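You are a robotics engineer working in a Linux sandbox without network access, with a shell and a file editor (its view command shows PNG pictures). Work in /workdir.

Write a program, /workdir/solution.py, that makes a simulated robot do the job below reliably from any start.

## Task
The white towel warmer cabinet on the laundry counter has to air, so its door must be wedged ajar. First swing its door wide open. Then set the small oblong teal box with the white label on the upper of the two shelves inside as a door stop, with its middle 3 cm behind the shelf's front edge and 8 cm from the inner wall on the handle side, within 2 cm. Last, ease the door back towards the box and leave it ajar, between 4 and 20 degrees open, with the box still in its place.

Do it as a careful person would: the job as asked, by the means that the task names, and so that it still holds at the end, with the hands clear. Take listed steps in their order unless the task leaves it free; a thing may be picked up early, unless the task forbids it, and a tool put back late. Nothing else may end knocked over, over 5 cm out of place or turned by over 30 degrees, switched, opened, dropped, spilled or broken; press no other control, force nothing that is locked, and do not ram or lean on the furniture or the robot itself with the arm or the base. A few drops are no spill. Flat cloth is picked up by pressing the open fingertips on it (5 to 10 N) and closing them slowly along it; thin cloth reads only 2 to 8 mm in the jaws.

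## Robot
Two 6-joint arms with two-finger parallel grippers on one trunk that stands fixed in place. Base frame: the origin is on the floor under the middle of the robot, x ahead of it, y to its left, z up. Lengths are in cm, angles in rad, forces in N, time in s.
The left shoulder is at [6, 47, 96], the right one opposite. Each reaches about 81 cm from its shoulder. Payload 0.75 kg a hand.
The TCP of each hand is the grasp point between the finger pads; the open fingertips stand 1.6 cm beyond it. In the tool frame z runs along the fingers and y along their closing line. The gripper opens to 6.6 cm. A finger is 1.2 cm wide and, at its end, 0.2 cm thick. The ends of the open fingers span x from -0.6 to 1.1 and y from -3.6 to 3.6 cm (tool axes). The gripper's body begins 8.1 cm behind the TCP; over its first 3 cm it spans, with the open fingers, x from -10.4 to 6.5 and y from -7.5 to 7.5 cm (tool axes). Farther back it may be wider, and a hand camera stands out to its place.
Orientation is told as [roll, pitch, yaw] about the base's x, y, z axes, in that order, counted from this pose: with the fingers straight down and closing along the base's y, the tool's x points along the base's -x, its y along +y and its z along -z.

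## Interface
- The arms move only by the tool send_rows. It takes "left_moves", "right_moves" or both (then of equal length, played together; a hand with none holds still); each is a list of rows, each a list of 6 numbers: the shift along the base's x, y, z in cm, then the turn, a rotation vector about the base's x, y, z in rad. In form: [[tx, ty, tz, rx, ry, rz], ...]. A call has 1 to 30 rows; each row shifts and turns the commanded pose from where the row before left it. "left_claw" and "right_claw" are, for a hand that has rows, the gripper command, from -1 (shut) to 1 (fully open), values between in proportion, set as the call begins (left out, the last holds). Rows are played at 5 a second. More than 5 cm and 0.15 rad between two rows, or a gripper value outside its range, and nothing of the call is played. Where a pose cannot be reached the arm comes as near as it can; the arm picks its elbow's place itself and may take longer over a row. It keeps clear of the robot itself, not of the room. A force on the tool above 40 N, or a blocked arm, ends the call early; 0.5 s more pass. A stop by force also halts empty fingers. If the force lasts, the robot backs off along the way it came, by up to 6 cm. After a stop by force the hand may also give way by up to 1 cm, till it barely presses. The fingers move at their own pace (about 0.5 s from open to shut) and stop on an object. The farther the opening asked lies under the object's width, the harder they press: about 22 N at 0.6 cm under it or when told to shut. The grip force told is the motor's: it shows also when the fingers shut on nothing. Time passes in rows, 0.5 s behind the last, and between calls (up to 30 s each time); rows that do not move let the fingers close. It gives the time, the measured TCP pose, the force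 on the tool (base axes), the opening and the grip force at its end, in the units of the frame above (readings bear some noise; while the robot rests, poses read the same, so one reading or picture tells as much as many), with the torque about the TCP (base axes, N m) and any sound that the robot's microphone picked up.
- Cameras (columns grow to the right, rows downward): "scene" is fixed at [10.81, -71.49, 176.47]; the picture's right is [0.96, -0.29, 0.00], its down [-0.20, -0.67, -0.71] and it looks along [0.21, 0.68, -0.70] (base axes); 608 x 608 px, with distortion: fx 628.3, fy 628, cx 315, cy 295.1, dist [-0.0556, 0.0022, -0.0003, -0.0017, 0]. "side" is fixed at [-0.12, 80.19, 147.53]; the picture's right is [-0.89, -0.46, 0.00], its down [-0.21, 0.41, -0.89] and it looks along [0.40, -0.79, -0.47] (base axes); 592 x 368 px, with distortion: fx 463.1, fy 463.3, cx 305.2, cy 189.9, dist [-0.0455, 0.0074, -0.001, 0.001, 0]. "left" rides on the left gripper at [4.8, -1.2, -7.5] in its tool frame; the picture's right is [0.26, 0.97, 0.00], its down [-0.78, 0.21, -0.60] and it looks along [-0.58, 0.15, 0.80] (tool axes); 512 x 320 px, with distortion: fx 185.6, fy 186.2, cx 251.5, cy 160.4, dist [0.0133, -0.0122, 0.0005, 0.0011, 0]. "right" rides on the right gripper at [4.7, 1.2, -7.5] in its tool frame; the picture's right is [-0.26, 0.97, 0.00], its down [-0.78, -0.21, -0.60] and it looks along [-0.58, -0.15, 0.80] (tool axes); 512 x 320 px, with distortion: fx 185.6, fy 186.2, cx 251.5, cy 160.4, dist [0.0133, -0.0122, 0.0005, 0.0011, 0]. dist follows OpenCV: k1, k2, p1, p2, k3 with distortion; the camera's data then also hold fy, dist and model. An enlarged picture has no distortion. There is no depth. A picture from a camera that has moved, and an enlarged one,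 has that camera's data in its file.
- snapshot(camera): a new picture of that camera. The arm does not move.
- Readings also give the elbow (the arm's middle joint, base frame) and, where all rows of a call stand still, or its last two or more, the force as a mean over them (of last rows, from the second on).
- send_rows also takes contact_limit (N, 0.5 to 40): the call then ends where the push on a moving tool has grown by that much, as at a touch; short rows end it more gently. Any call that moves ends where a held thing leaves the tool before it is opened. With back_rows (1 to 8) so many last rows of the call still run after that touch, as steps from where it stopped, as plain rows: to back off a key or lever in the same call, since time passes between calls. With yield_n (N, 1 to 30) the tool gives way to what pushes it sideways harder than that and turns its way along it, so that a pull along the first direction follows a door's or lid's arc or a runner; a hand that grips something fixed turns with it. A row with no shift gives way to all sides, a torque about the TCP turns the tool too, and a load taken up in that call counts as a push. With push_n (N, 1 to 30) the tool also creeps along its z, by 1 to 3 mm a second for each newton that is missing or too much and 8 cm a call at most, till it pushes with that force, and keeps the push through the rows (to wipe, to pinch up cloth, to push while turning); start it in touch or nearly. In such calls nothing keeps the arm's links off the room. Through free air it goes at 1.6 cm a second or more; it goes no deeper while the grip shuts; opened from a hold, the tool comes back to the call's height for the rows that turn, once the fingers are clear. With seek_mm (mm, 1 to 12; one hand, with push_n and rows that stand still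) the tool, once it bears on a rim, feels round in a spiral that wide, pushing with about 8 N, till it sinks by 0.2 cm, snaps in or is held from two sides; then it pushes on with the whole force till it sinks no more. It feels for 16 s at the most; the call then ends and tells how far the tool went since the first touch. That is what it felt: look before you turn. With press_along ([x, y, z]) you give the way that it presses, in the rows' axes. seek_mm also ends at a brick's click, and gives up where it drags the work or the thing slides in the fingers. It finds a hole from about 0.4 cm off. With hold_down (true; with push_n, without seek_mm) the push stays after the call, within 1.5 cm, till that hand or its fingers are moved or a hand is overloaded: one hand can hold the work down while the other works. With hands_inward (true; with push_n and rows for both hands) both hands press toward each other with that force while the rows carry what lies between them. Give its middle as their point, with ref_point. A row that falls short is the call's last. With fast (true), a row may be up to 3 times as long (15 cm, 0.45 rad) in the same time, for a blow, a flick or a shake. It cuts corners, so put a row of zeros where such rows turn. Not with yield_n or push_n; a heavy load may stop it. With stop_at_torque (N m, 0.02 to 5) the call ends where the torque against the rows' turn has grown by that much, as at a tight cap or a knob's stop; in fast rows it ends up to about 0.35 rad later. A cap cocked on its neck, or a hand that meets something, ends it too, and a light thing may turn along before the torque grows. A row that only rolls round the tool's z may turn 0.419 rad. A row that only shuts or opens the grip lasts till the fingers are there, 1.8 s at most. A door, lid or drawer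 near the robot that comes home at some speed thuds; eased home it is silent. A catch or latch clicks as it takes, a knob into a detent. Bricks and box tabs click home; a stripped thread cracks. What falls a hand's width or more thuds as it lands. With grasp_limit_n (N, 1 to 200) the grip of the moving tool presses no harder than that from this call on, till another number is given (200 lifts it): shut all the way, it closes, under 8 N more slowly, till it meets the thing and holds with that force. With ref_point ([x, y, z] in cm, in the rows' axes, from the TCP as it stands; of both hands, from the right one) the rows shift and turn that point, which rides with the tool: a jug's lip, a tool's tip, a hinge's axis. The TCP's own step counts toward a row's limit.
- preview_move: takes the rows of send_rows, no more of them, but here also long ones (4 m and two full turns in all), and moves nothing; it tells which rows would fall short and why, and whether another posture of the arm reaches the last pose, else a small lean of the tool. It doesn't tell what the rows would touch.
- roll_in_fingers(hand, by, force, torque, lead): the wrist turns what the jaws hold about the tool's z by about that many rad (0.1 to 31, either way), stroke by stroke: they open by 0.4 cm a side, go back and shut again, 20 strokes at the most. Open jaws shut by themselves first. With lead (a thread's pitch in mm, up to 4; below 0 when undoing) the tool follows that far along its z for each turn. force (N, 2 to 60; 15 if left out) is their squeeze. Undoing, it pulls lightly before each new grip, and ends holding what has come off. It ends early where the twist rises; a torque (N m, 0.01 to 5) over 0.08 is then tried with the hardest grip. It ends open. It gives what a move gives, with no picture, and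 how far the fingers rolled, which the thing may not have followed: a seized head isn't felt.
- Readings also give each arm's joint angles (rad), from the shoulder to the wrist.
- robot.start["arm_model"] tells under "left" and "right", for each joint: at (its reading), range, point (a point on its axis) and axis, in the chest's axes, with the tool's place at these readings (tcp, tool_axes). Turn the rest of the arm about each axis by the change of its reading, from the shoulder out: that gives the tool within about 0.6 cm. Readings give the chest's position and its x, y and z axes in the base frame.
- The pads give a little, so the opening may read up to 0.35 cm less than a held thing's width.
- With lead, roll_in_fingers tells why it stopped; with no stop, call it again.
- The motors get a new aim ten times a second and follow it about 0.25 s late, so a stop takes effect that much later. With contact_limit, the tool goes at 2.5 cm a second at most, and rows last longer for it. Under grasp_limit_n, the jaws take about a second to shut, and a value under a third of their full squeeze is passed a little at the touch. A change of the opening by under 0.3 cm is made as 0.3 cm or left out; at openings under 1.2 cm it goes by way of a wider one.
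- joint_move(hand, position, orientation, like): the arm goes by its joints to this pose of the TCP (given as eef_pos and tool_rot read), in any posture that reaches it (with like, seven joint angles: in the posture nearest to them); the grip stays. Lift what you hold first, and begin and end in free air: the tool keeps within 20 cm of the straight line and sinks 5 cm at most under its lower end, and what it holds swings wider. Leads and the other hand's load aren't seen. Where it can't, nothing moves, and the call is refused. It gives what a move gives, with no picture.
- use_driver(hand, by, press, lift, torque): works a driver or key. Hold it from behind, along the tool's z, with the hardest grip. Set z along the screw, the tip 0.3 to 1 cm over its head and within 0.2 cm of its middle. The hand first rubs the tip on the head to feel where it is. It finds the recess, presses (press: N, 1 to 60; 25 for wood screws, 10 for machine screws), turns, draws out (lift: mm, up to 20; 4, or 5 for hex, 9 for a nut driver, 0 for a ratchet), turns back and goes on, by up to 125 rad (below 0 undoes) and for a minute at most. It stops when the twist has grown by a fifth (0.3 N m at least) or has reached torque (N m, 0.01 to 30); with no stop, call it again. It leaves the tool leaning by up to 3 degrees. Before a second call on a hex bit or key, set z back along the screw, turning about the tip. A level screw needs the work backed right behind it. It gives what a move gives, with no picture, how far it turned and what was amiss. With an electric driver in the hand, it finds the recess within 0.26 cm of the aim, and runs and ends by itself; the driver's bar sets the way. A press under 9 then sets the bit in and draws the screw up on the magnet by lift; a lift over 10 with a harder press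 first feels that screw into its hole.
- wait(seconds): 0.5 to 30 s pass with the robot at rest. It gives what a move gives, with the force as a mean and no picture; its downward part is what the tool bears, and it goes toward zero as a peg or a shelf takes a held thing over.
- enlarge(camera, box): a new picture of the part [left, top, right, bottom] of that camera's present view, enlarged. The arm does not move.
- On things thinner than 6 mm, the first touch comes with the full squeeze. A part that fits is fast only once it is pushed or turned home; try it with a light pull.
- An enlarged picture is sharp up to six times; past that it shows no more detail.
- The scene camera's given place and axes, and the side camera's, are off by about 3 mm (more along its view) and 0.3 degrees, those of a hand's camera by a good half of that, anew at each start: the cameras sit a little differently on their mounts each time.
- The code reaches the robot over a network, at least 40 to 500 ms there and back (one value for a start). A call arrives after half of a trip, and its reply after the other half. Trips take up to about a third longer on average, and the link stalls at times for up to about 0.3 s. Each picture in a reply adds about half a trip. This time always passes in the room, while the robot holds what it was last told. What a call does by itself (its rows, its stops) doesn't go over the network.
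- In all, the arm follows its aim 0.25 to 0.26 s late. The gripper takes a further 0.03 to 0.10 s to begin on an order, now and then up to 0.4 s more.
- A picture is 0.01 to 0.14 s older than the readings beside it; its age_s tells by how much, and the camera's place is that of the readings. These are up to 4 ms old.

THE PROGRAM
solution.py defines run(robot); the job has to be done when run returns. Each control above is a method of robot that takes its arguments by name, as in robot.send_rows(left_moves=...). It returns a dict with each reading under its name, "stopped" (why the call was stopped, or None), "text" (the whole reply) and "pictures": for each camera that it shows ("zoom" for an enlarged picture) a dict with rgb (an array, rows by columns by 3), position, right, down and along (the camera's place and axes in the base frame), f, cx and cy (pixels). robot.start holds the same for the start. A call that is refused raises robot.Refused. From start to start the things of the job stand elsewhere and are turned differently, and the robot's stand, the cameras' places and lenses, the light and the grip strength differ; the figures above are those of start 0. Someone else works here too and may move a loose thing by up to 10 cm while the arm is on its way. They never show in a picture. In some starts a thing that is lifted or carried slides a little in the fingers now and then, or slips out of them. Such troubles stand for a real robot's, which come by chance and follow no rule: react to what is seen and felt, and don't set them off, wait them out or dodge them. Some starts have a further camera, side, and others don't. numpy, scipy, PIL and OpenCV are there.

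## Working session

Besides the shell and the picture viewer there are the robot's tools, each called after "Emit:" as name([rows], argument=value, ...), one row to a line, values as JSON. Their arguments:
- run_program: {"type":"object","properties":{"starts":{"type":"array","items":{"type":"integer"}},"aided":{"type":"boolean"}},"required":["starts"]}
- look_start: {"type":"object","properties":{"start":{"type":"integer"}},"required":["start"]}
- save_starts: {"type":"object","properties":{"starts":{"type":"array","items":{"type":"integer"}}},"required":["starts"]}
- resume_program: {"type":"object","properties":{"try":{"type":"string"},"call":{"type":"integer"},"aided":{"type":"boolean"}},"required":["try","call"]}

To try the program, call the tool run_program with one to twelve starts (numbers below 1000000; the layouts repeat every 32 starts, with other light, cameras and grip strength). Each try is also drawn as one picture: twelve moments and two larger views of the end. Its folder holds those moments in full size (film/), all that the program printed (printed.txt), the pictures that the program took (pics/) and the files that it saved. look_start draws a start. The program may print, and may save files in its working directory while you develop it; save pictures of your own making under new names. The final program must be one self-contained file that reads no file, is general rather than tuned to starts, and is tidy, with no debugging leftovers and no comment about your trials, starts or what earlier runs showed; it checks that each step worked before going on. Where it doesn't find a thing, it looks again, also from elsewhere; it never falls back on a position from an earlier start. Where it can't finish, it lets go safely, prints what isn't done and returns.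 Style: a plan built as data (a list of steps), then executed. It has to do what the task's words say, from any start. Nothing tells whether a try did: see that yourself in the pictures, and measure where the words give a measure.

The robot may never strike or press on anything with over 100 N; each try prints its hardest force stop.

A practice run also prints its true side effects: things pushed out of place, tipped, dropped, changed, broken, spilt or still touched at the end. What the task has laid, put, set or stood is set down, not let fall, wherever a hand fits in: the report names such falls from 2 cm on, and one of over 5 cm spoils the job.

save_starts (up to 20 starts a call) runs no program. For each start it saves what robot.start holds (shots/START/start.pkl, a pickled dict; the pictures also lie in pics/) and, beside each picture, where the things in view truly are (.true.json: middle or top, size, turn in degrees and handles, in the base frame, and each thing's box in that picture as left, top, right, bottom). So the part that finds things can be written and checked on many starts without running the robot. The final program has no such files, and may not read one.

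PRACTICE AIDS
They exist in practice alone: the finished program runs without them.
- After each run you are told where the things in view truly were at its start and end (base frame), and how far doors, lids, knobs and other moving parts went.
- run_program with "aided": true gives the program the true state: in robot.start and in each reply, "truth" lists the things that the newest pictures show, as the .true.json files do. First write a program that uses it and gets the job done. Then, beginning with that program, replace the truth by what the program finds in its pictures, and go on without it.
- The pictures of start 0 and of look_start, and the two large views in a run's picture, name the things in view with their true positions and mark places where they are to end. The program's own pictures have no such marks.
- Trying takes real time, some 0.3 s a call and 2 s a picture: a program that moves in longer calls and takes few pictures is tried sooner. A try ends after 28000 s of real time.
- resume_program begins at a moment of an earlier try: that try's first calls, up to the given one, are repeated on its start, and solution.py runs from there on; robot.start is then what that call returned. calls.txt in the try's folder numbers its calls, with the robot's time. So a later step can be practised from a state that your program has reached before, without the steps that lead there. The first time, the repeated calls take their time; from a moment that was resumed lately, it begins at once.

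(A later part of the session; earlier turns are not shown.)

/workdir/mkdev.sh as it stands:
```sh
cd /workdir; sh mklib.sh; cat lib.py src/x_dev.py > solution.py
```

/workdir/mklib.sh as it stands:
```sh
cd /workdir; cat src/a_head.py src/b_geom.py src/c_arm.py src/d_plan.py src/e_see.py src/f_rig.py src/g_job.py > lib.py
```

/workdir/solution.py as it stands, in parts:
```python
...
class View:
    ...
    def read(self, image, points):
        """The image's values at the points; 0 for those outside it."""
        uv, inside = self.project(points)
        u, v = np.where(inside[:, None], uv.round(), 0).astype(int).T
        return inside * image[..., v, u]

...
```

```bash
cd /workdir && cat src/g_job.py
```

```text
# ---------------------------------------------------------------- the steps

GLIMPSED, SEEN, SURE = 15, 35, 70


class Job:
    """What is known of the things, and the steps. Each step tells whether it was seen to work."""

    def __init__(self, robot):
        self.rig = Rig(robot)
        self.arms, self.rng = self.rig.arms, self.rig.rng
        self.cabinet, self.angle, self.door_lead = None, 0.0, 0.0
        self.box, self.hand, self.grasp, self.marks = None, None, None, None
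        self.tolerance = 1.0

    def blocks(self, counter=CLUTTER):
        return room_blocks(self.cabinet, (BODY, counter)) + door_blocks(self.cabinet, self.angle)

    def screens(self):
        """What may hide the box from a camera."""
        return room_blocks(self.cabinet, (*CASING, SILL)) + door_blocks(self.cabinet, self.angle)[:1]

    def look(self, hand):
        """A view from the hand. The cabinet in it tells where the hand truly is."""
        arm, tool, view = self.arms[hand], self.rig.tool(hand), self.rig.view(hand)
        seen, merit = fit_tool(view, tool, self.cabinet, self.angle, 0.55 if arm.sightings else 1.1, self.rng)
        if merit > 50:
            arm.calibrate(self.rig.joints(hand), seen, min(merit / 100, 1.2))
            view.frame = self.rig.tool(hand) @ inv(tool) @ view.frame
        return view

    def look_at_door(self, expected):
        views = self.rig.fixed_views()
        self.angle, self.door_lead = fit_door(views, self.cabinet, expected)
        return views

    def get_clear(self, hand, keep_off, distance):
        """Folds the arm away if it is nearer than the distance to the blocks in keep_off."""
        arm, q, other = self.arms[hand], self.rig.joints(hand), OTHER[hand]
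        if arm.gaps(q, JAW_OPEN, keep_off, False).min() > distance:
            return True
        blocks = self.blocks() + self.arms[other].blocks(self.rig.joints(other))
        return self.rig.travel(hand, plan_rest(arm, q, blocks, keep_off), self.blocks())

    def make_way(self, hand, tools, goal=None):
        """Gets the other arm clear of these poses of the hand, and of the door's sweep to a goal."""
        arm = self.arms[hand]
        busy = [block for q in arm.solve(np.array(tools))[0] for block in arm.blocks(q)]
        if goal is not None:
            busy += [block for a in np.linspace(self.angle, goal, 14) for block in door_blocks(self.cabinet, a)]
        return self.get_clear(OTHER[hand], busy, 5)

    def find_cabinet(self):
        """Finds the cabinet and trims the fixed cameras to it; else draws the hands in for a new look."""
        views = self.rig.fixed_views()
        place, merit, lead = search_cabinet(views, self.rng)
        if merit < SURE or lead < 25:
            place, merit, lead = search_cabinet(views + [self.rig.view(hand) for hand in HANDS], self.rng)
        if merit < SURE or lead < 25:
            for hand, arm in self.arms.items():
                self.rig.follow(hand, [arm.links(self.rig.joints(hand) + (0, -0.15, 0.1, 0, 0, 0))[2]], 1.5)
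            return False
        self.cabinet = on_floor(place)
        for camera, view in zip(self.rig.trims, views):
            own = climb(cabinet_judge([view]), place, (0.7, 0.7, 0.5, 0.7 * DEG), (1.7, 1.2), self.rng)[0]
            self.rig.trims[camera] = self.cabinet @ inv(on_floor(own))
        return True

    def take_handle(self, hand, target):
        """Comes up to the handle, looking on the way, and grips it."""
        rig = self.rig
        rig.grip(hand, JAW_OPEN)
        stations = np.array([backed(target, d) for d in (18, 12, 7)])
        stations = stations[rate(self.arms[hand], stations, JAW_OPEN, self.blocks())[0] > 0]
        if not len(stations) or not rig.travel(hand, stations[0], self.blocks()):
            return False
        for station in [*stations[1:], backed(target, 3.5)]:
            self.look(hand)
            if not rig.follow(hand, [station], 1.5):
                return False
        return (rig.follow(hand, [target], 1.0) and rig.settle(hand, target)
                and 0.4 < rig.grip(hand, 0.0) < 1.8)

    def pull_door(self, limit):
        """Pulls the door by its handle towards an angle, as far as one grasp allows."""
        rig, start = self.rig, self.angle
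        angles = np.linspace(start, limit, int((limit - start) / (5 * DEG)) + 2)
        plans = plan_pull(self.arms, self.cabinet, angles, room_blocks(self.cabinet, (BODY, CLUTTER)))
        reach = max(range(1, len(angles)), key=lambda k: min(plans[k][0], GOOD - 0.2) + 0.4 * angles[k])
        margin, hand, grasp = plans[reach]
        way = door_frame(self.cabinet, angles[:reach + 1]) @ grasp
        if margin < SAFE or not self.make_way(hand, [backed(way[0], 15), *way[::3]], angles[reach]):
            return
        expected = start
        if self.take_handle(hand, way[0]):
            grasp = inv(door_frame(self.cabinet, start)) @ rig.tool(hand)
            handle = inv(grasp) @ np.r_[HANDLE, 1]
            for end, step in ((min(start + 8 * DEG, angles[reach]), 0.5), (angles[reach], 1.2)):
                grasp = inv(door_frame(self.cabinet, expected)) @ rig.tool(hand)
                went = rig.follow(hand, door_frame(self.cabinet, np.linspace(expected, end, 9)[1:]) @ grasp, step)
                x, y = (inv(self.cabinet) @ rig.tool(hand) @ handle)[:2]
                expected = wrap(np.arctan2(HANDLE[1], HANDLE[0]) - np.arctan2(y, x))
                if not went or rig.opening(hand) < 0.4:
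                    break
        rig.grip(hand, JAW_OPEN)
        if box_distance(rig.tool(hand)[:3, 3], *door_blocks(self.cabinet, expected)[1]) < 4:
            rig.follow(hand, [backed(rig.tool(hand), 7)], 1.2)
        self.look_at_door(expected)

    def push_door(self, goal):
        """Pushes the door with the shut fingers towards an angle, as far as one hand reaches."""
        rig, start, opening_it = self.rig, self.angle, goal > self.angle
        margin, hand, style, end = plan_push(self.arms, self.cabinet, start, goal,
                                             room_blocks(self.cabinet, (BODY, CLUTTER)))
        onward = 1 if opening_it else -1

        def way(*angles):
            return [push_poses(self.arms[hand], self.cabinet, a, style[None], opening_it)[0] for a in angles]

        waiting, felt = start - onward * LEAD_IN, end - onward * 3 * DEG
        if margin < SAFE / 2 or not self.make_way(hand, way(*np.linspace(waiting, end, 6)), end):
            return
        rig.grip(hand, 0.0)
        if not rig.travel(hand, *way(waiting), self.blocks()):
            self.look_at_door(start)
            return
        went = rig.follow(hand, way(*np.linspace(waiting, felt, 20)[1:]), 0.9)
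        sweep = np.linspace(waiting, end + onward * LEAD_IN, 120)
        felt = sweep[np.argmin([apart(rig.tool(hand), tool) for tool in way(*sweep)])]
        self.look_at_door(max(felt, start) if opening_it else min(felt, start))
        rest = np.clip(onward * (end - self.angle), 0, 8 * DEG) * onward
        if went and end == goal and rig.follow(hand, way(*np.linspace(felt, felt + rest, 4)[1:]), 0.6):
            felt, self.angle = felt + rest, self.angle + rest
        rig.follow(hand, way(*np.linspace(felt, felt - onward * LEAD_IN, 4)[1:]), 1.2)
        self.look_at_door(self.angle)

    def unlatch(self):
        if self.angle < 30 * DEG:
            self.pull_door(60 * DEG)
        return self.angle > 22 * DEG

    def swing_wide(self):
        if self.angle < WIDE - 3.5 * DEG:
            self.push_door(WIDE)
        return self.angle >= WIDE - 3.5 * DEG

    def look_from(self, place, dip):
        """A hand's view from about a place in the cabinet's frame, or None if no hand gets there."""
        margin, hand, tool = plan_look(self.arms, self.cabinet, place, dip, self.blocks())
        self.rig.grip(hand, JAW_OPEN)
        if margin > 0 and self.make_way(hand, [tool]) and self.rig.travel(hand, tool, self.blocks()):
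            return self.look(hand)
        return None

    def look_at_shelf(self):
        return self.look_from(BOX_GOAL + (-23, 0, 6), 38 * DEG)

    def find_box(self):
        """Looks with the fixed cameras, then with a hand from one place after another."""
        surveys = [((-24, y, 104), 68 * DEG) for y in (-42, -22, -62)] + [((-18, -28, 108), 45 * DEG)]
        for survey in [None] + surveys:
            views = [self.look_from(*survey)] if survey else []
            if None not in views:
                views += self.look_at_door(self.angle)
                self.box, merit = search_box(views, self.cabinet, self.screens(), self.rng)
                if merit > SURE:
                    return True
        return False

    def track_box(self, hand, doubt):
        """Looks whether the box still is where it was, and places it better."""
        spread = (1, 1, 0.5, doubt * DEG, doubt * DEG, 2 * doubt * DEG)
        box, merit = fit_box([self.look(hand)], self.box, spread, self.screens(), self.rng)
        if merit > SEEN:
            self.box = box
        return merit > SEEN

    def come_round_box(self, hand, grasp):
        """Brings the open fingers round the box, looking before each move."""
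        rig = self.rig
        entry = next(d for d in np.arange(3, 9, 0.25)
                     if box_distance(apply(grasp, (0.25, 0, 1.6 - d)), np.eye(4), BOX) > 1.5)
        for distance, doubt in ((entry + 3, 2), (entry, 1), (entry, 0.4), (entry, 0.4), (entry, 0.4)):
            if not self.track_box(hand, doubt):
                return False
            off = change(grasp, inv(self.box) @ backed(rig.tool(hand), -entry))
            if (np.abs(off) < (1.2, 0.25, 1.2, 4 * DEG, 4 * DEG, 4 * DEG)).all():
                break
            if not rig.follow(hand, [backed(self.box @ grasp, distance)], 1.0):
                return False
        return all(rig.follow(hand, [backed(self.box @ grasp, distance)], 0.6) for distance in (entry / 2, 0))

    def view_of_load(self):
        """A view from the hand that holds the box, placed in the tool's frame."""
        view = self.rig.view(self.hand)
        view.frame = inv(self.rig.tool(self.hand)) @ view.frame
        return view

    def hold(self, hand, grasp):
        """Notes which hand has the box, if any, and how."""
        self.hand, self.grasp = hand, grasp
        for arm in self.arms.values():
            arm.load = [(*apply(inv(grasp), (x, 0, 0)), 3.6) for x in (-3, 0, 3)] if arm.hand == hand else []

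    def check_grasp(self):
        """Feels and looks whether the hand still has the box, and how it lies between the fingers."""
        view = self.view_of_load()
        if abs(self.rig.opening(self.hand) - BOX_SIZE[1]) > 0.9:
            self.hold(None, None)
            return False
        grasp, merit = fit_grasp(view, self.marks, self.grasp, 4.0, 40 * DEG, self.rng)
        if merit > GLIMPSED:
            self.hold(self.hand, grasp)
        return merit > GLIMPSED

    def pick_box(self):
        rig = self.rig
        margin, hand, self.box, grasp = plan_pick(self.arms, self.cabinet, self.angle, self.box)
        stations = np.array([backed(self.box @ grasp, d) for d in (14, 11, 9)])
        blocks = self.blocks(COUNTER) + [(self.box, BOX)]
        if margin < SAFE / 2 or not self.make_way(hand, [stations[0], self.box @ grasp]):
            return False
        rig.grip(hand, JAW_OPEN)
        station = stations[np.argmax(np.minimum(rate(self.arms[hand], stations, JAW_OPEN, blocks)[0], 2))]
        if not rig.travel(hand, station, blocks):
            return False
        if self.come_round_box(hand, grasp) and abs(rig.grip(hand, 0.0) - BOX_SIZE[1]) < 0.6:
            return self.lift_box(hand)
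        rig.grip(hand, JAW_OPEN)
        rig.follow(hand, [station], 1.2)
        return False

    def lift_box(self, hand):
        """Learns how the gripped box looks and lifts it; puts it back if it then hangs by its edge."""
        tool = self.rig.tool(hand)
        self.hold(hand, squared(inv(self.box) @ tool))
        view = self.view_of_load()
        outline_marks = box_marks(apply(self.grasp, view.frame[:3, 3]))
        self.hold(hand, fit_grasp(view, outline_marks, self.grasp, 1.5, DEG, self.rng)[0])
        self.marks = learn_marks(view, inv(self.grasp))
        self.rig.follow(hand, [shifted(tool, shift) for shift in way_out(self.cabinet, self.box)], 1.0)
        seen = self.check_grasp()
        if seen and box_distance(self.grasp[:3, 3], np.eye(4), BOX) < -1.1:
            return True
        if seen:
            self.set_down(self.box[None])
        self.put_away()
        return False

    def set_down(self, boxes):
        """Sets the held box down in the best of the poses, lets go and draws the hand back."""
        rig, hand, planned = self.rig, self.hand, self.grasp
        (margin,), (box,) = plan_set_down(self.arms[hand], self.cabinet, self.angle, planned[None], boxes)
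        *near, far = way_out(self.cabinet, box)
        outside = shifted(box, far) @ planned

        def still_fit():
            return self.check_grasp() and (apart(planned, self.grasp) < 1.0 or rate_handling(
                self.arms[hand], self.cabinet, self.angle, box, self.grasp[None])[0] > 0)

        def reach(shift):
            went = rig.follow(hand, [shifted(box, shift) @ self.grasp], 1.0)
            return still_fit() and went and rig.settle(hand, shifted(box, shift) @ self.grasp, 0.5)

        if margin < SAFE / 2 or not self.make_way(hand, [box @ planned, outside]):
            return False
        went = rig.travel(hand, outside, self.blocks(COUNTER), 2.0)
        if not (still_fit() and went and rig.settle(hand, shifted(box, far) @ self.grasp, 0.6)):
            return False
        if not all(reach(shift) for shift in [*near, (0, 0, 0.9)]):
            rig.follow(hand, [shifted(rig.tool(hand), (0, 0, 1.5)), outside], 1.0)
            return False
        rig.settle(hand, shifted(box, (0, 0, -0.3)) @ self.grasp, 0.45, 2)
        self.let_go()
        return True

    def let_go(self):
        hand, self.box = self.hand, self.rig.tool(self.hand) @ inv(self.grasp)
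        self.hold(None, None)
        self.rig.grip(hand, JAW_OPEN)
        self.rig.follow(hand, [backed(self.rig.tool(hand), 9)], 0.8)

    def put_away(self):
        """Frees the hand of the box without letting it fall: on the counter by sight, or else by feel."""
        if self.hand and self.check_grasp():
            self.set_down(resting_poses(self.cabinet, COUNTER_PLACES))
        if self.hand:
            self.rig.send(self.hand, np.tile([0, 0, -1.0, 0, 0, 0], (30, 1)), contact_limit=20)
            self.let_go()

    def place_box(self):
        """Sets the box on the shelf; if this grasp won't do for that, lays it down for a new one."""
        placed = self.set_down(resting_poses(self.cabinet, [BOX_GOAL]))
        self.put_away()
        return placed

    def check_box(self):
        view = self.look_at_shelf()
        if view is None:
            return False
        self.box, merit = fit_box([view], self.box, (1, 1, 0.5, 2 * DEG, 2 * DEG, 6 * DEG), self.screens(), self.rng)
        seen = inv(self.cabinet) @ self.box
        off, allowed, self.tolerance = seen[:3, 3] - BOX_GOAL, self.tolerance, 1.6
        return merit > SEEN and np.linalg.norm(off[:2]) < allowed and abs(off[2]) < 1.2 and abs(seen[0, 0]) > 0.85

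    def is_ajar(self):
        return abs(self.angle - AJAR) < 5 * DEG

    def ease_door(self):
        self.look_at_door(self.angle)
        for _ in range(2):
            if not self.is_ajar():
                self.push_door(AJAR) if self.angle > AJAR else self.pull_door(AJAR)
        return self.is_ajar()

    def clear_hands(self):
        """Takes the hands away from the cabinet and looks at the door once more."""
        for hand in HANDS:
            if not self.get_clear(hand, [(self.cabinet, BODY)] + door_blocks(self.cabinet, self.angle), 10):
                return False
        self.look_at_door(self.angle)
        return self.is_ajar()

    def give_up(self):
        self.put_away()
        if self.cabinet is not None:
            self.clear_hands()


# ---------------------------------------------------------------- the plan

Step = namedtuple("Step", "name act tries back")  # A step that fails sends the plan back by so many steps.

PLAN = [
    Step("find the cabinet", Job.find_cabinet, 3, 0),
    Step("pull the door open by its handle", Job.unlatch, 4, 0),
    Step("swing the door wide open", Job.swing_wide, 5, 1),
    Step("look at the shelf", Job.look_at_shelf, 2, 0),
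    Step("find the box", Job.find_box, 2, 0),
    Step("pick up the box", Job.pick_box, 8, 1),
    Step("set the box on the upper shelf", Job.place_box, 6, 2),
    Step("check the box's place", Job.check_box, 4, 3),
    Step("ease the door back until it is ajar", Job.ease_door, 3, 0),
    Step("clear the hands", Job.clear_hands, 3, 1),
]


def run(robot):
    job, index, failures = Job(robot), 0, [0] * len(PLAN)
    while index < len(PLAN):
        step = PLAN[index]
        try:
            worked = bool(step.act(job))
        except robot.Refused as refusal:
            print("refused:", refusal)
            worked = False
        print("done:" if worked else "did not work:", step.name)
        failures[index] += not worked
        if failures[index] == step.tries:
            job.give_up()
            print("NOT DONE:", "; ".join(step.name for step in PLAN[index:]))
            return
        index += 1 if worked else -step.back
```

```bash
cd /workdir && sh mkdev.sh && python -c "import ast;ast.parse(open('solution.py').read())" && cat pr.sh && ls runs
```

```text
sed -e "s/\['stops so far[^']*'\]//" -e 's/  */ /g' "$1/debug.txt" | grep -v "^{" | cut -c1-${2:-200}
003_start0
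004_start26
005_start0
005_start26
006_start0
007_start0
008_start0
009_start0
009_start26
010_start26
011_start26
012_start26
013_start26
014_start26
015_start26
016_start1
016_start26
016_start29
016_start8
017_start10
017_start2
017_start3
017_start4
017_start5
017_start6
017_start7
017_start9
```

Emit:
run_program(starts=[4,11,12,13,14,15,16,17], aided=true)

```text
start 4: the program ran to its end; ended at 195 s after 88 calls; force stops 0; side effects: none; picture: runs/018_start4/film.png
truly, at the start (base frame, cm): towel warmer door middle [61.3, -1.1, 100.9], turned to 0.0 degrees (shut 0.0, open 110.0); slide box middle [43.6, -26.9, 83.7], turned -90.0 degrees; towel warmer switch middle [61.4, -16.0, 84.4], turned to -7.0 degrees (shut -7.0, open 7.0)
truly, at the end (base frame, cm): towel warmer door middle [57.3, -1.0, 100.9], turned to 10.9 degrees (shut 0.0, open 110.0); slide box middle [66.7, -11.2, 103.5], turned -89.0 degrees; dish cloth middle [77.1, -1.2, 115.1], its own corners [[67.7, 8.7, 115.1], [67.1, -10.1, 115.1], [86.0, -10.7, 115.2], [86.5, 8.0, 115.2]], 100% lying open
truly, parts that move: towel warmer door turns from 0 (shut) to 110 (open) degrees: 0 at the start, 0 to 97.1 on the way, 10.9 at the end; towel warmer switch turns from -7 (shut) to 7 (open) degrees: -7 at the start, -7 to -7 on the way, -7 at the end; cleaning top drawer slides from 0 (shut) to 360 (open) mm: 0 at the start, 0 to 0 on the way, 0 at the end

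start 11: the program ran to its end; ended at 222 s after 90 calls; force stops 0; side effects: none; picture: runs/018_start11/film.png
truly, at the start (base frame, cm): towel warmer door middle [61.3, -1.1, 100.9], turned to 0.0 degrees (shut 0.0, open 110.0); slide box middle [43.7, -25.9, 83.7], turned -90.0 degrees
truly, at the end (base frame, cm): towel warmer door middle [57.3, -1.0, 100.9], turned to 11.0 degrees (shut 0.0, open 110.0); slide box middle [66.8, -11.2, 103.5], turned -91.0 degrees; dish cloth middle [77.1, -1.2, 115.1], its own corners [[67.7, 8.7, 115.1], [67.1, -10.1, 115.1], [86.0, -10.7, 115.2], [86.5, 8.0, 115.2]], 100% lying open; towel warmer switch middle [61.4, -16.0, 84.4], turned to -7.0 degrees (shut -7.0, open 7.0)
truly, parts that move: towel warmer door turns from 0 (shut) to 110 (open) degrees: 0 at the start, 0 to 96.1 on the way, 11 at the end; towel warmer switch turns from -7 (shut) to 7 (open) degrees: -7 at the start, -7 to -7 on the way, -7 at the end; cleaning top drawer slides from 0 (shut) to 360 (open) mm: 0 at the start, 0 to 0 on the way, 0 at the end

start 12: the program ran to its end; ended at 215 s after 100 calls; force stops 0; side effects: none; picture: runs/018_start12/film.png
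truly, at the start (base frame, cm): towel warmer door middle [61.3, -1.1, 100.9], turned to 0.0 degrees (shut 0.0, open 110.0); slide box middle [46.1, -25.2, 83.7], turned -90.0 degrees
truly, at the end (base frame, cm): towel warmer door middle [57.2, -1.0, 100.9], turned to 11.3 degrees (shut 0.0, open 110.0); slide box middle [66.7, -11.4, 103.5], turned -89.0 degrees; dish cloth middle [77.1, -1.3, 115.1], its own corners [[67.7, 8.6, 115.1], [67.1, -10.1, 115.1], [85.9, -10.8, 115.2], [86.5, 7.9, 115.2]], 100% lying open
truly, parts that move: towel warmer door turns from 0 (shut) to 110 (open) degrees: 0 at the start, 0 to 96.2 on the way, 11.3 at the end; towel warmer switch turns from -7 (shut) to 7 (open) degrees: -7 at the start, -7 to -7 on the way, -7 at the end; cleaning top drawer slides from 0 (shut) to 360 (open) mm: 0 at the start, 0 to 0 on the way, 0 at the end
did not work: pick up the box

start 13: the program ran to its end; ended at 224 s after 107 calls; force stops 0; side effects: none; picture: runs/018_start13/film.png
truly, at the start (base frame, cm): towel warmer door middle [61.3, -1.1, 100.9], turned to 0.0 degrees (shut 0.0, open 110.0); slide box middle [43.4, -28.6, 83.7], turned -90.0 degrees
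truly, at the end (base frame, cm): towel warmer door middle [57.2, -1.0, 100.9], turned to 11.2 degrees (shut 0.0, open 110.0); slide box middle [66.8, -11.4, 103.5], turned -89.0 degrees; dish cloth middle [77.1, -1.2, 115.1], its own corners [[67.7, 8.7, 115.1], [67.1, -10.1, 115.1], [86.0, -10.7, 115.2], [86.5, 8.0, 115.2]], 100% lying open
truly, parts that move: towel warmer door turns from 0 (shut) to 110 (open) degrees: 0 at the start, 0 to 95.5 on the way, 11.2 at the end; towel warmer switch turns from -7 (shut) to 7 (open) degrees: -7 at the start, -7 to -7 on the way, -7 at the end; cleaning top drawer slides from 0 (shut) to 360 (open) mm: 0 at the start, 0 to 0 on the way, 0 at the end
did not work: set the box on the upper shelf

start 14: the program ran to its end; ended at 193 s after 91 calls; force stops 0; side effects: none; picture: runs/018_start14/film.png
truly, at the start (base frame, cm): towel warmer door middle [61.3, -1.1, 100.9], turned to 0.0 degrees (shut 0.0, open 110.0); slide box middle [44.2, -28.6, 83.7], turned -90.0 degrees
truly, at the end (base frame, cm): towel warmer door middle [57.3, -1.0, 100.9], turned to 11.0 degrees (shut 0.0, open 110.0); slide box middle [66.7, -11.3, 103.5], turned -92.0 degrees; top towel warmer shelf top [75.8, -1.0, 100.8], turned -90.0 degrees; dish cloth middle [77.1, -1.2, 115.1], its own corners [[67.7, 8.7, 115.1], [67.1, -10.1, 115.1], [86.0, -10.7, 115.2], [86.5, 8.0, 115.2]], 100% lying open
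truly, parts that move: towel warmer door turns from 0 (shut) to 110 (open) degrees: 0 at the start, 0 to 95.7 on the way, 11 at the end; towel warmer switch turns from -7 (shut) to 7 (open) degrees: -7 at the start, -7 to -7 on the way, -7 at the end; cleaning top drawer slides from 0 (shut) to 360 (open) mm: 0 at the start, 0 to 0 on the way, 0 at the end

start 15: the program ran to its end; ended at 186 s after 92 calls; force stops 0; side effects: none; picture: runs/018_start15/film.png
truly, at the start (base frame, cm): towel warmer door middle [61.3, -1.1, 100.9], turned to 0.0 degrees (shut 0.0, open 110.0); slide box middle [44.4, -27.8, 83.7], turned -90.0 degrees
truly, at the end (base frame, cm): towel warmer door middle [57.2, -1.0, 100.9], turned to 11.2 degrees (shut 0.0, open 110.0); slide box middle [66.7, -11.4, 103.5], turned -90.0 degrees; top towel warmer shelf top [75.8, -1.0, 100.8], turned -90.0 degrees; dish cloth middle [77.1, -1.3, 115.1], its own corners [[67.7, 8.6, 115.1], [67.1, -10.1, 115.1], [85.9, -10.8, 115.2], [86.5, 7.9, 115.2]], 100% lying open
truly, parts that move: towel warmer door turns from 0 (shut) to 110 (open) degrees: 0 at the start, 0 to 96.2 on the way, 11.2 at the end; towel warmer switch turns from -7 (shut) to 7 (open) degrees: -7 at the start, -7 to -7 on the way, -7 at the end; cleaning top drawer slides from 0 (shut) to 360 (open) mm: 0 at the start, 0 to 0 on the way, 0 at the end

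start 16: the program ran to its end; ended at 219 s after 97 calls; force stops 0; side effects: none; picture: runs/018_start16/film.png
truly, at the start (base frame, cm): towel warmer door middle [61.3, -1.1, 100.9], turned to 0.0 degrees (shut 0.0, open 110.0); slide box middle [44.0, -27.3, 83.7], turned -90.0 degrees
truly, at the end (base frame, cm): towel warmer door middle [57.5, -1.0, 100.9], turned to 10.4 degrees (shut 0.0, open 110.0); slide box middle [67.1, -11.3, 103.5], turned -90.0 degrees
truly, parts that move: towel warmer door turns from 0 (shut) to 110 (open) degrees: 0 at the start, 0 to 96.9 on the way, 10.4 at the end; towel warmer switch turns from -7 (shut) to 7 (open) degrees: -7 at the start, -7 to -7 on the way, -7 at the end; cleaning top drawer slides from 0 (shut) to 360 (open) mm: 0 at the start, 0 to 0 on the way, 0 at the end
did not work: pick up the box

start 17: the program ran to its end; ended at 175 s after 91 calls; force stops 0; side effects: none; picture: runs/018_start17/film.png
truly, at the start (base frame, cm): towel warmer door middle [66.3, -6.1, 100.9], turned to 0.0 degrees (shut 0.0, open 110.0); slide box middle [48.1, -31.7, 83.7], turned -90.0 degrees
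truly, at the end (base frame, cm): towel warmer door middle [62.2, -6.0, 100.9], turned to 11.2 degrees (shut 0.0, open 110.0); slide box middle [71.8, -16.2, 103.5], turned -90.0 degrees; dish cloth middle [82.1, -6.3, 115.1], its own corners [[72.7, 3.6, 115.1], [72.1, -15.1, 115.1], [90.9, -15.8, 115.2], [91.5, 2.9, 115.2]], 100% lying open
truly, parts that move: towel warmer door turns from 0 (shut) to 110 (open) degrees: 0 at the start, 0 to 96.3 on the way, 11.2 at the end; towel warmer switch turns from -7 (shut) to 7 (open) degrees: -7 at the start, -7 to -7 on the way, -7 at the end; cleaning top drawer slides from 0 (shut) to 360 (open) mm: 0 at the start, 0 to 0 on the way, 0 at the end
```

Emit:
run_program(starts=[18,19,20,21,22,23,24,25,27,28,30,31], aided=true)

```text
start 18: the program ran to its end; ended at 180 s after 88 calls; force stops 0; side effects: none; picture: runs/019_start18/film.png
truly, at the start (base frame, cm): towel warmer door middle [61.3, -1.1, 100.9], turned to 0.0 degrees (shut 0.0, open 110.0); slide box middle [44.4, -28.4, 83.7], turned -90.0 degrees
truly, at the end (base frame, cm): towel warmer door middle [57.1, -1.0, 100.9], turned to 11.5 degrees (shut 0.0, open 110.0); slide box middle [66.8, -11.4, 103.5], turned -90.0 degrees
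truly, parts that move: towel warmer door turns from 0 (shut) to 110 (open) degrees: 0 at the start, 0 to 96.3 on the way, 11.5 at the end; towel warmer switch turns from -7 (shut) to 7 (open) degrees: -7 at the start, -7 to -7 on the way, -7 at the end; cleaning top drawer slides from 0 (shut) to 360 (open) mm: 0 at the start, 0 to 0 on the way, 0 at the end

start 19: the program ran to its end; ended at 185 s after 96 calls; force stops 0; side effects: none; picture: runs/019_start19/film.png
truly, at the start (base frame, cm): towel warmer door middle [61.3, -1.1, 100.9], turned to 0.0 degrees (shut 0.0, open 110.0); slide box middle [44.2, -27.8, 83.7], turned -90.0 degrees
truly, at the end (base frame, cm): towel warmer door middle [57.3, -1.0, 100.9], turned to 11.0 degrees (shut 0.0, open 110.0); slide box middle [67.2, -11.1, 103.5], turned -91.0 degrees; dish cloth middle [77.1, -1.2, 115.1], its own corners [[67.7, 8.7, 115.1], [67.1, -10.1, 115.1], [86.0, -10.7, 115.2], [86.5, 8.0, 115.2]], 100% lying open
truly, parts that move: towel warmer door turns from 0 (shut) to 110 (open) degrees: 0 at the start, 0 to 96 on the way, 11 at the end; towel warmer switch turns from -7 (shut) to 7 (open) degrees: -7 at the start, -7 to -7 on the way, -7 at the end; cleaning top drawer slides from 0 (shut) to 360 (open) mm: 0 at the start, 0 to 0 on the way, 0 at the end
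did not work: pick up the box

start 20: the program ran to its end; ended at 195 s after 88 calls; force stops 0; side effects: none; picture: runs/019_start20/film.png
truly, at the start (base frame, cm): towel warmer door middle [61.3, -1.1, 100.9], turned to 0.0 degrees (shut 0.0, open 110.0); slide box middle [44.8, -26.6, 83.7], turned -90.0 degrees; towel warmer switch middle [61.3, -16.0, 84.4], turned to -7.0 degrees (shut -7.0, open 7.0)
truly, at the end (base frame, cm): towel warmer door middle [57.3, -1.0, 100.9], turned to 11.2 degrees (shut 0.0, open 110.0); slide box middle [66.9, -11.2, 103.5], turned -90.0 degrees; dish cloth middle [77.1, -1.3, 115.1], its own corners [[67.7, 8.6, 115.1], [67.1, -10.1, 115.1], [85.9, -10.8, 115.2], [86.5, 7.9, 115.2]], 100% lying open
truly, parts that move: towel warmer door turns from 0 (shut) to 110 (open) degrees: 0 at the start, 0 to 96 on the way, 11.2 at the end; towel warmer switch turns from -7 (shut) to 7 (open) degrees: -7 at the start, -7 to -7 on the way, -7 at the end; cleaning top drawer slides from 0 (shut) to 360 (open) mm: 0 at the start, 0 to 0 on the way, 0 at the end

start 21: the program ran to its end; ended at 190 s after 94 calls; force stops 0; side effects: none; picture: runs/019_start21/film.png
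truly, at the start (base frame, cm): towel warmer door middle [66.3, -6.1, 100.9], turned to 0.0 degrees (shut 0.0, open 110.0); slide box middle [49.4, -31.5, 83.7], turned -90.0 degrees
truly, at the end (base frame, cm): towel warmer door middle [62.3, -6.0, 100.9], turned to 11.0 degrees (shut 0.0, open 110.0); slide box middle [71.7, -16.2, 103.5], turned -91.0 degrees; dish cloth middle [82.1, -6.3, 115.1], its own corners [[72.7, 3.6, 115.1], [72.1, -15.1, 115.1], [90.9, -15.8, 115.2], [91.5, 2.9, 115.2]], 100% lying open; towel warmer switch middle [66.3, -21.0, 84.4], turned to -7.0 degrees (shut -7.0, open 7.0)
truly, parts that move: towel warmer door turns from 0 (shut) to 110 (open) degrees: 0 at the start, 0 to 96.5 on the way, 11 at the end; towel warmer switch turns from -7 (shut) to 7 (open) degrees: -7 at the start, -7 to -7 on the way, -7 at the end; cleaning top drawer slides from 0 (shut) to 360 (open) mm: 0 at the start, 0 to 0 on the way, 0 at the end

start 22: the program ran to its end; ended at 153 s after 80 calls; force stops 0; side effects: none; picture: runs/019_start22/film.png
truly, at the start (base frame, cm): towel warmer door middle [61.3, 23.9, 100.9], turned to 0.0 degrees (shut 0.0, open 110.0); slide box middle [45.7, -2.8, 83.7], turned -90.0 degrees
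truly, at the end (base frame, cm): towel warmer door middle [57.3, 24.0, 100.9], turned to 10.9 degrees (shut 0.0, open 110.0); slide box middle [66.8, 14.0, 103.5], turned -90.0 degrees; top towel warmer shelf top [75.8, 24.0, 100.8], turned -90.0 degrees; dish cloth middle [77.1, 23.8, 115.1], its own corners [[67.7, 33.7, 115.1], [67.1, 14.9, 115.1], [86.0, 14.3, 115.2], [86.5, 33.0, 115.2]], 100% lying open
truly, parts that move: towel warmer door turns from 0 (shut) to 110 (open) degrees: 0 at the start, 0 to 96.3 on the way, 10.9 at the end; towel warmer switch turns from -7 (shut) to 7 (open) degrees: -7 at the start, -7 to -7 on the way, -7 at the end; cleaning top drawer slides from 0 (shut) to 360 (open) mm: 0 at the start, 0 to 0 on the way, 0 at the end

start 23: the program ran to its end; ended at 183 s after 89 calls; force stops 0; side effects: none; picture: runs/019_start23/film.png
truly, at the start (base frame, cm): towel warmer door middle [61.3, -1.1, 100.9], turned to 0.0 degrees (shut 0.0, open 110.0); slide box middle [44.1, -28.7, 83.7], turned -90.0 degrees
truly, at the end (base frame, cm): towel warmer door middle [57.2, -1.0, 100.9], turned to 11.3 degrees (shut 0.0, open 110.0); slide box middle [66.7, -11.5, 103.5], turned -90.0 degrees; dish cloth middle [77.1, -1.3, 115.1], its own corners [[67.7, 8.6, 115.1], [67.1, -10.1, 115.1], [85.9, -10.8, 115.2], [86.5, 7.9, 115.2]], 100% lying open; towel warmer switch middle [61.3, -16.0, 84.4], turned to -7.0 degrees (shut -7.0, open 7.0)
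truly, parts that move: towel warmer door turns from 0 (shut) to 110 (open) degrees: 0 at the start, 0 to 96.3 on the way, 11.3 at the end; towel warmer switch turns from -7 (shut) to 7 (open) degrees: -7 at the start, -7 to -7 on the way, -7 at the end; cleaning top drawer slides from 0 (shut) to 360 (open) mm: 0 at the start, 0 to 0 on the way, 0 at the end

start 24: the program ran to its end; ended at 200 s after 91 calls; force stops 0; side effects: none; picture: runs/019_start24/film.png
truly, at the start (base frame, cm): towel warmer door middle [61.3, -1.1, 100.9], turned to 0.0 degrees (shut 0.0, open 110.0); slide box middle [46.2, -27.0, 83.7], turned -90.0 degrees
truly, at the end (base frame, cm): towel warmer door middle [57.2, -1.0, 100.9], turned to 11.2 degrees (shut 0.0, open 110.0); slide box middle [66.9, -11.0, 103.5], turned -91.0 degrees
truly, parts that move: towel warmer door turns from 0 (shut) to 110 (open) degrees: 0 at the start, 0 to 96.4 on the way, 11.2 at the end; towel warmer switch turns from -7 (shut) to 7 (open) degrees: -7 at the start, -7 to -7 on the way, -7 at the end; cleaning top drawer slides from 0 (shut) to 360 (open) mm: 0 at the start, 0 to 0 on the way, 0 at the end

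start 25: the program ran to its end; ended at 194 s after 97 calls; force stops 0; side effects: none; picture: runs/019_start25/film.png
truly, at the start (base frame, cm): towel warmer door middle [61.3, -1.1, 100.9], turned to 0.0 degrees (shut 0.0, open 110.0); slide box middle [45.0, -28.3, 83.7], turned -90.0 degrees
truly, at the end (base frame, cm): towel warmer door middle [57.3, -1.0, 100.9], turned to 11.1 degrees (shut 0.0, open 110.0); slide box middle [67.2, -11.4, 103.5], turned -89.0 degrees
truly, parts that move: towel warmer door turns from 0 (shut) to 110 (open) degrees: 0 at the start, 0 to 96.1 on the way, 11.1 at the end; towel warmer switch turns from -7 (shut) to 7 (open) degrees: -7 at the start, -7 to -7 on the way, -7 at the end; cleaning top drawer slides from 0 (shut) to 360 (open) mm: 0 at the start, 0 to 0 on the way, 0 at the end
did not work: pick up the box

start 27: the program ran to its end; ended at 177 s after 87 calls; force stops 0; side effects: none; picture: runs/019_start27/film.png
truly, at the start (base frame, cm): towel warmer door middle [61.3, -1.1, 100.9], turned to 0.0 degrees (shut 0.0, open 110.0); slide box middle [46.7, -26.1, 83.7], turned -90.0 degrees
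truly, at the end (base frame, cm): towel warmer door middle [57.4, -1.0, 100.9], turned to 10.6 degrees (shut 0.0, open 110.0); slide box middle [66.9, -11.1, 103.5], turned -90.0 degrees
truly, parts that move: towel warmer door turns from 0 (shut) to 110 (open) degrees: 0 at the start, 0 to 96 on the way, 10.6 at the end; towel warmer switch turns from -7 (shut) to 7 (open) degrees: -7 at the start, -7 to -7 on the way, -7 at the end; cleaning top drawer slides from 0 (shut) to 360 (open) mm: 0 at the start, 0 to 0 on the way, 0 at the end

start 28: the program ran to its end; ended at 173 s after 89 calls; force stops 0; side effects: none; picture: runs/019_start28/film.png
truly, at the start (base frame, cm): towel warmer door middle [61.3, -1.1, 100.9], turned to 0.0 degrees (shut 0.0, open 110.0); slide box middle [46.6, -26.8, 83.7], turned -90.0 degrees
truly, at the end (base frame, cm): towel warmer door middle [57.3, -1.0, 100.9], turned to 11.1 degrees (shut 0.0, open 110.0); slide box middle [67.0, -11.2, 103.5], turned -89.0 degrees; top towel warmer shelf top [75.8, -1.0, 100.8], turned -90.0 degrees; dish cloth middle [77.1, -1.2, 115.1], its own corners [[67.7, 8.7, 115.1], [67.1, -10.1, 115.1], [86.0, -10.7, 115.2], [86.5, 8.0, 115.2]], 100% lying open
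truly, parts that move: towel warmer door turns from 0 (shut) to 110 (open) degrees: 0 at the start, 0 to 96.7 on the way, 11.1 at the end; towel warmer switch turns from -7 (shut) to 7 (open) degrees: -7 at the start, -7 to -7 on the way, -7 at the end; cleaning top drawer slides from 0 (shut) to 360 (open) mm: 0 at the start, 0 to 0 on the way, 0 at the end

start 30: the program ran to its end; ended at 175 s after 90 calls; force stops 0; side effects: none; picture: runs/019_start30/film.png
truly, at the start (base frame, cm): towel warmer door middle [61.3, -1.1, 100.9], turned to 0.0 degrees (shut 0.0, open 110.0); slide box middle [43.5, -29.0, 83.7], turned -90.0 degrees
truly, at the end (base frame, cm): towel warmer door middle [57.3, -1.0, 100.9], turned to 10.9 degrees (shut 0.0, open 110.0); slide box middle [67.0, -11.2, 103.5], turned -90.0 degrees; dish cloth middle [77.1, -1.2, 115.1], its own corners [[67.7, 8.7, 115.1], [67.1, -10.1, 115.1], [86.0, -10.7, 115.2], [86.5, 8.0, 115.2]], 100% lying open
truly, parts that move: towel warmer door turns from 0 (shut) to 110 (open) degrees: 0 at the start, 0 to 96.5 on the way, 10.9 at the end; towel warmer switch turns from -7 (shut) to 7 (open) degrees: -7 at the start, -7 to -7 on the way, -7 at the end; cleaning top drawer slides from 0 (shut) to 360 (open) mm: 0 at the start, 0 to 0 on the way, 0 at the end

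start 31: the program ran to its end; ended at 151 s after 78 calls; force stops 0; side effects: none; picture: runs/019_start31/film.png
truly, at the start (base frame, cm): towel warmer door middle [61.3, 23.9, 100.9], turned to 0.0 degrees (shut 0.0, open 110.0); slide box middle [43.2, -2.6, 83.7], turned -90.0 degrees
truly, at the end (base frame, cm): towel warmer door middle [57.4, 24.0, 100.9], turned to 10.7 degrees (shut 0.0, open 110.0); slide box middle [66.9, 14.1, 103.5], turned -90.0 degrees; top towel warmer shelf top [75.8, 24.0, 100.8], turned -90.0 degrees; dish cloth middle [77.1, 23.8, 115.1], its own corners [[67.7, 33.7, 115.1], [67.1, 14.9, 115.1], [86.0, 14.3, 115.2], [86.5, 33.0, 115.2]], 100% lying open
truly, parts that move: towel warmer door turns from 0 (shut) to 110 (open) degrees: 0 at the start, 0 to 96.9 on the way, 10.7 at the end; towel warmer switch turns from -7 (shut) to 7 (open) degrees: -7 at the start, -7 to -7 on the way, -7 at the end; cleaning top drawer slides from 0 (shut) to 360 (open) mm: 0 at the start, 0 to 0 on the way, 0 at the end
```

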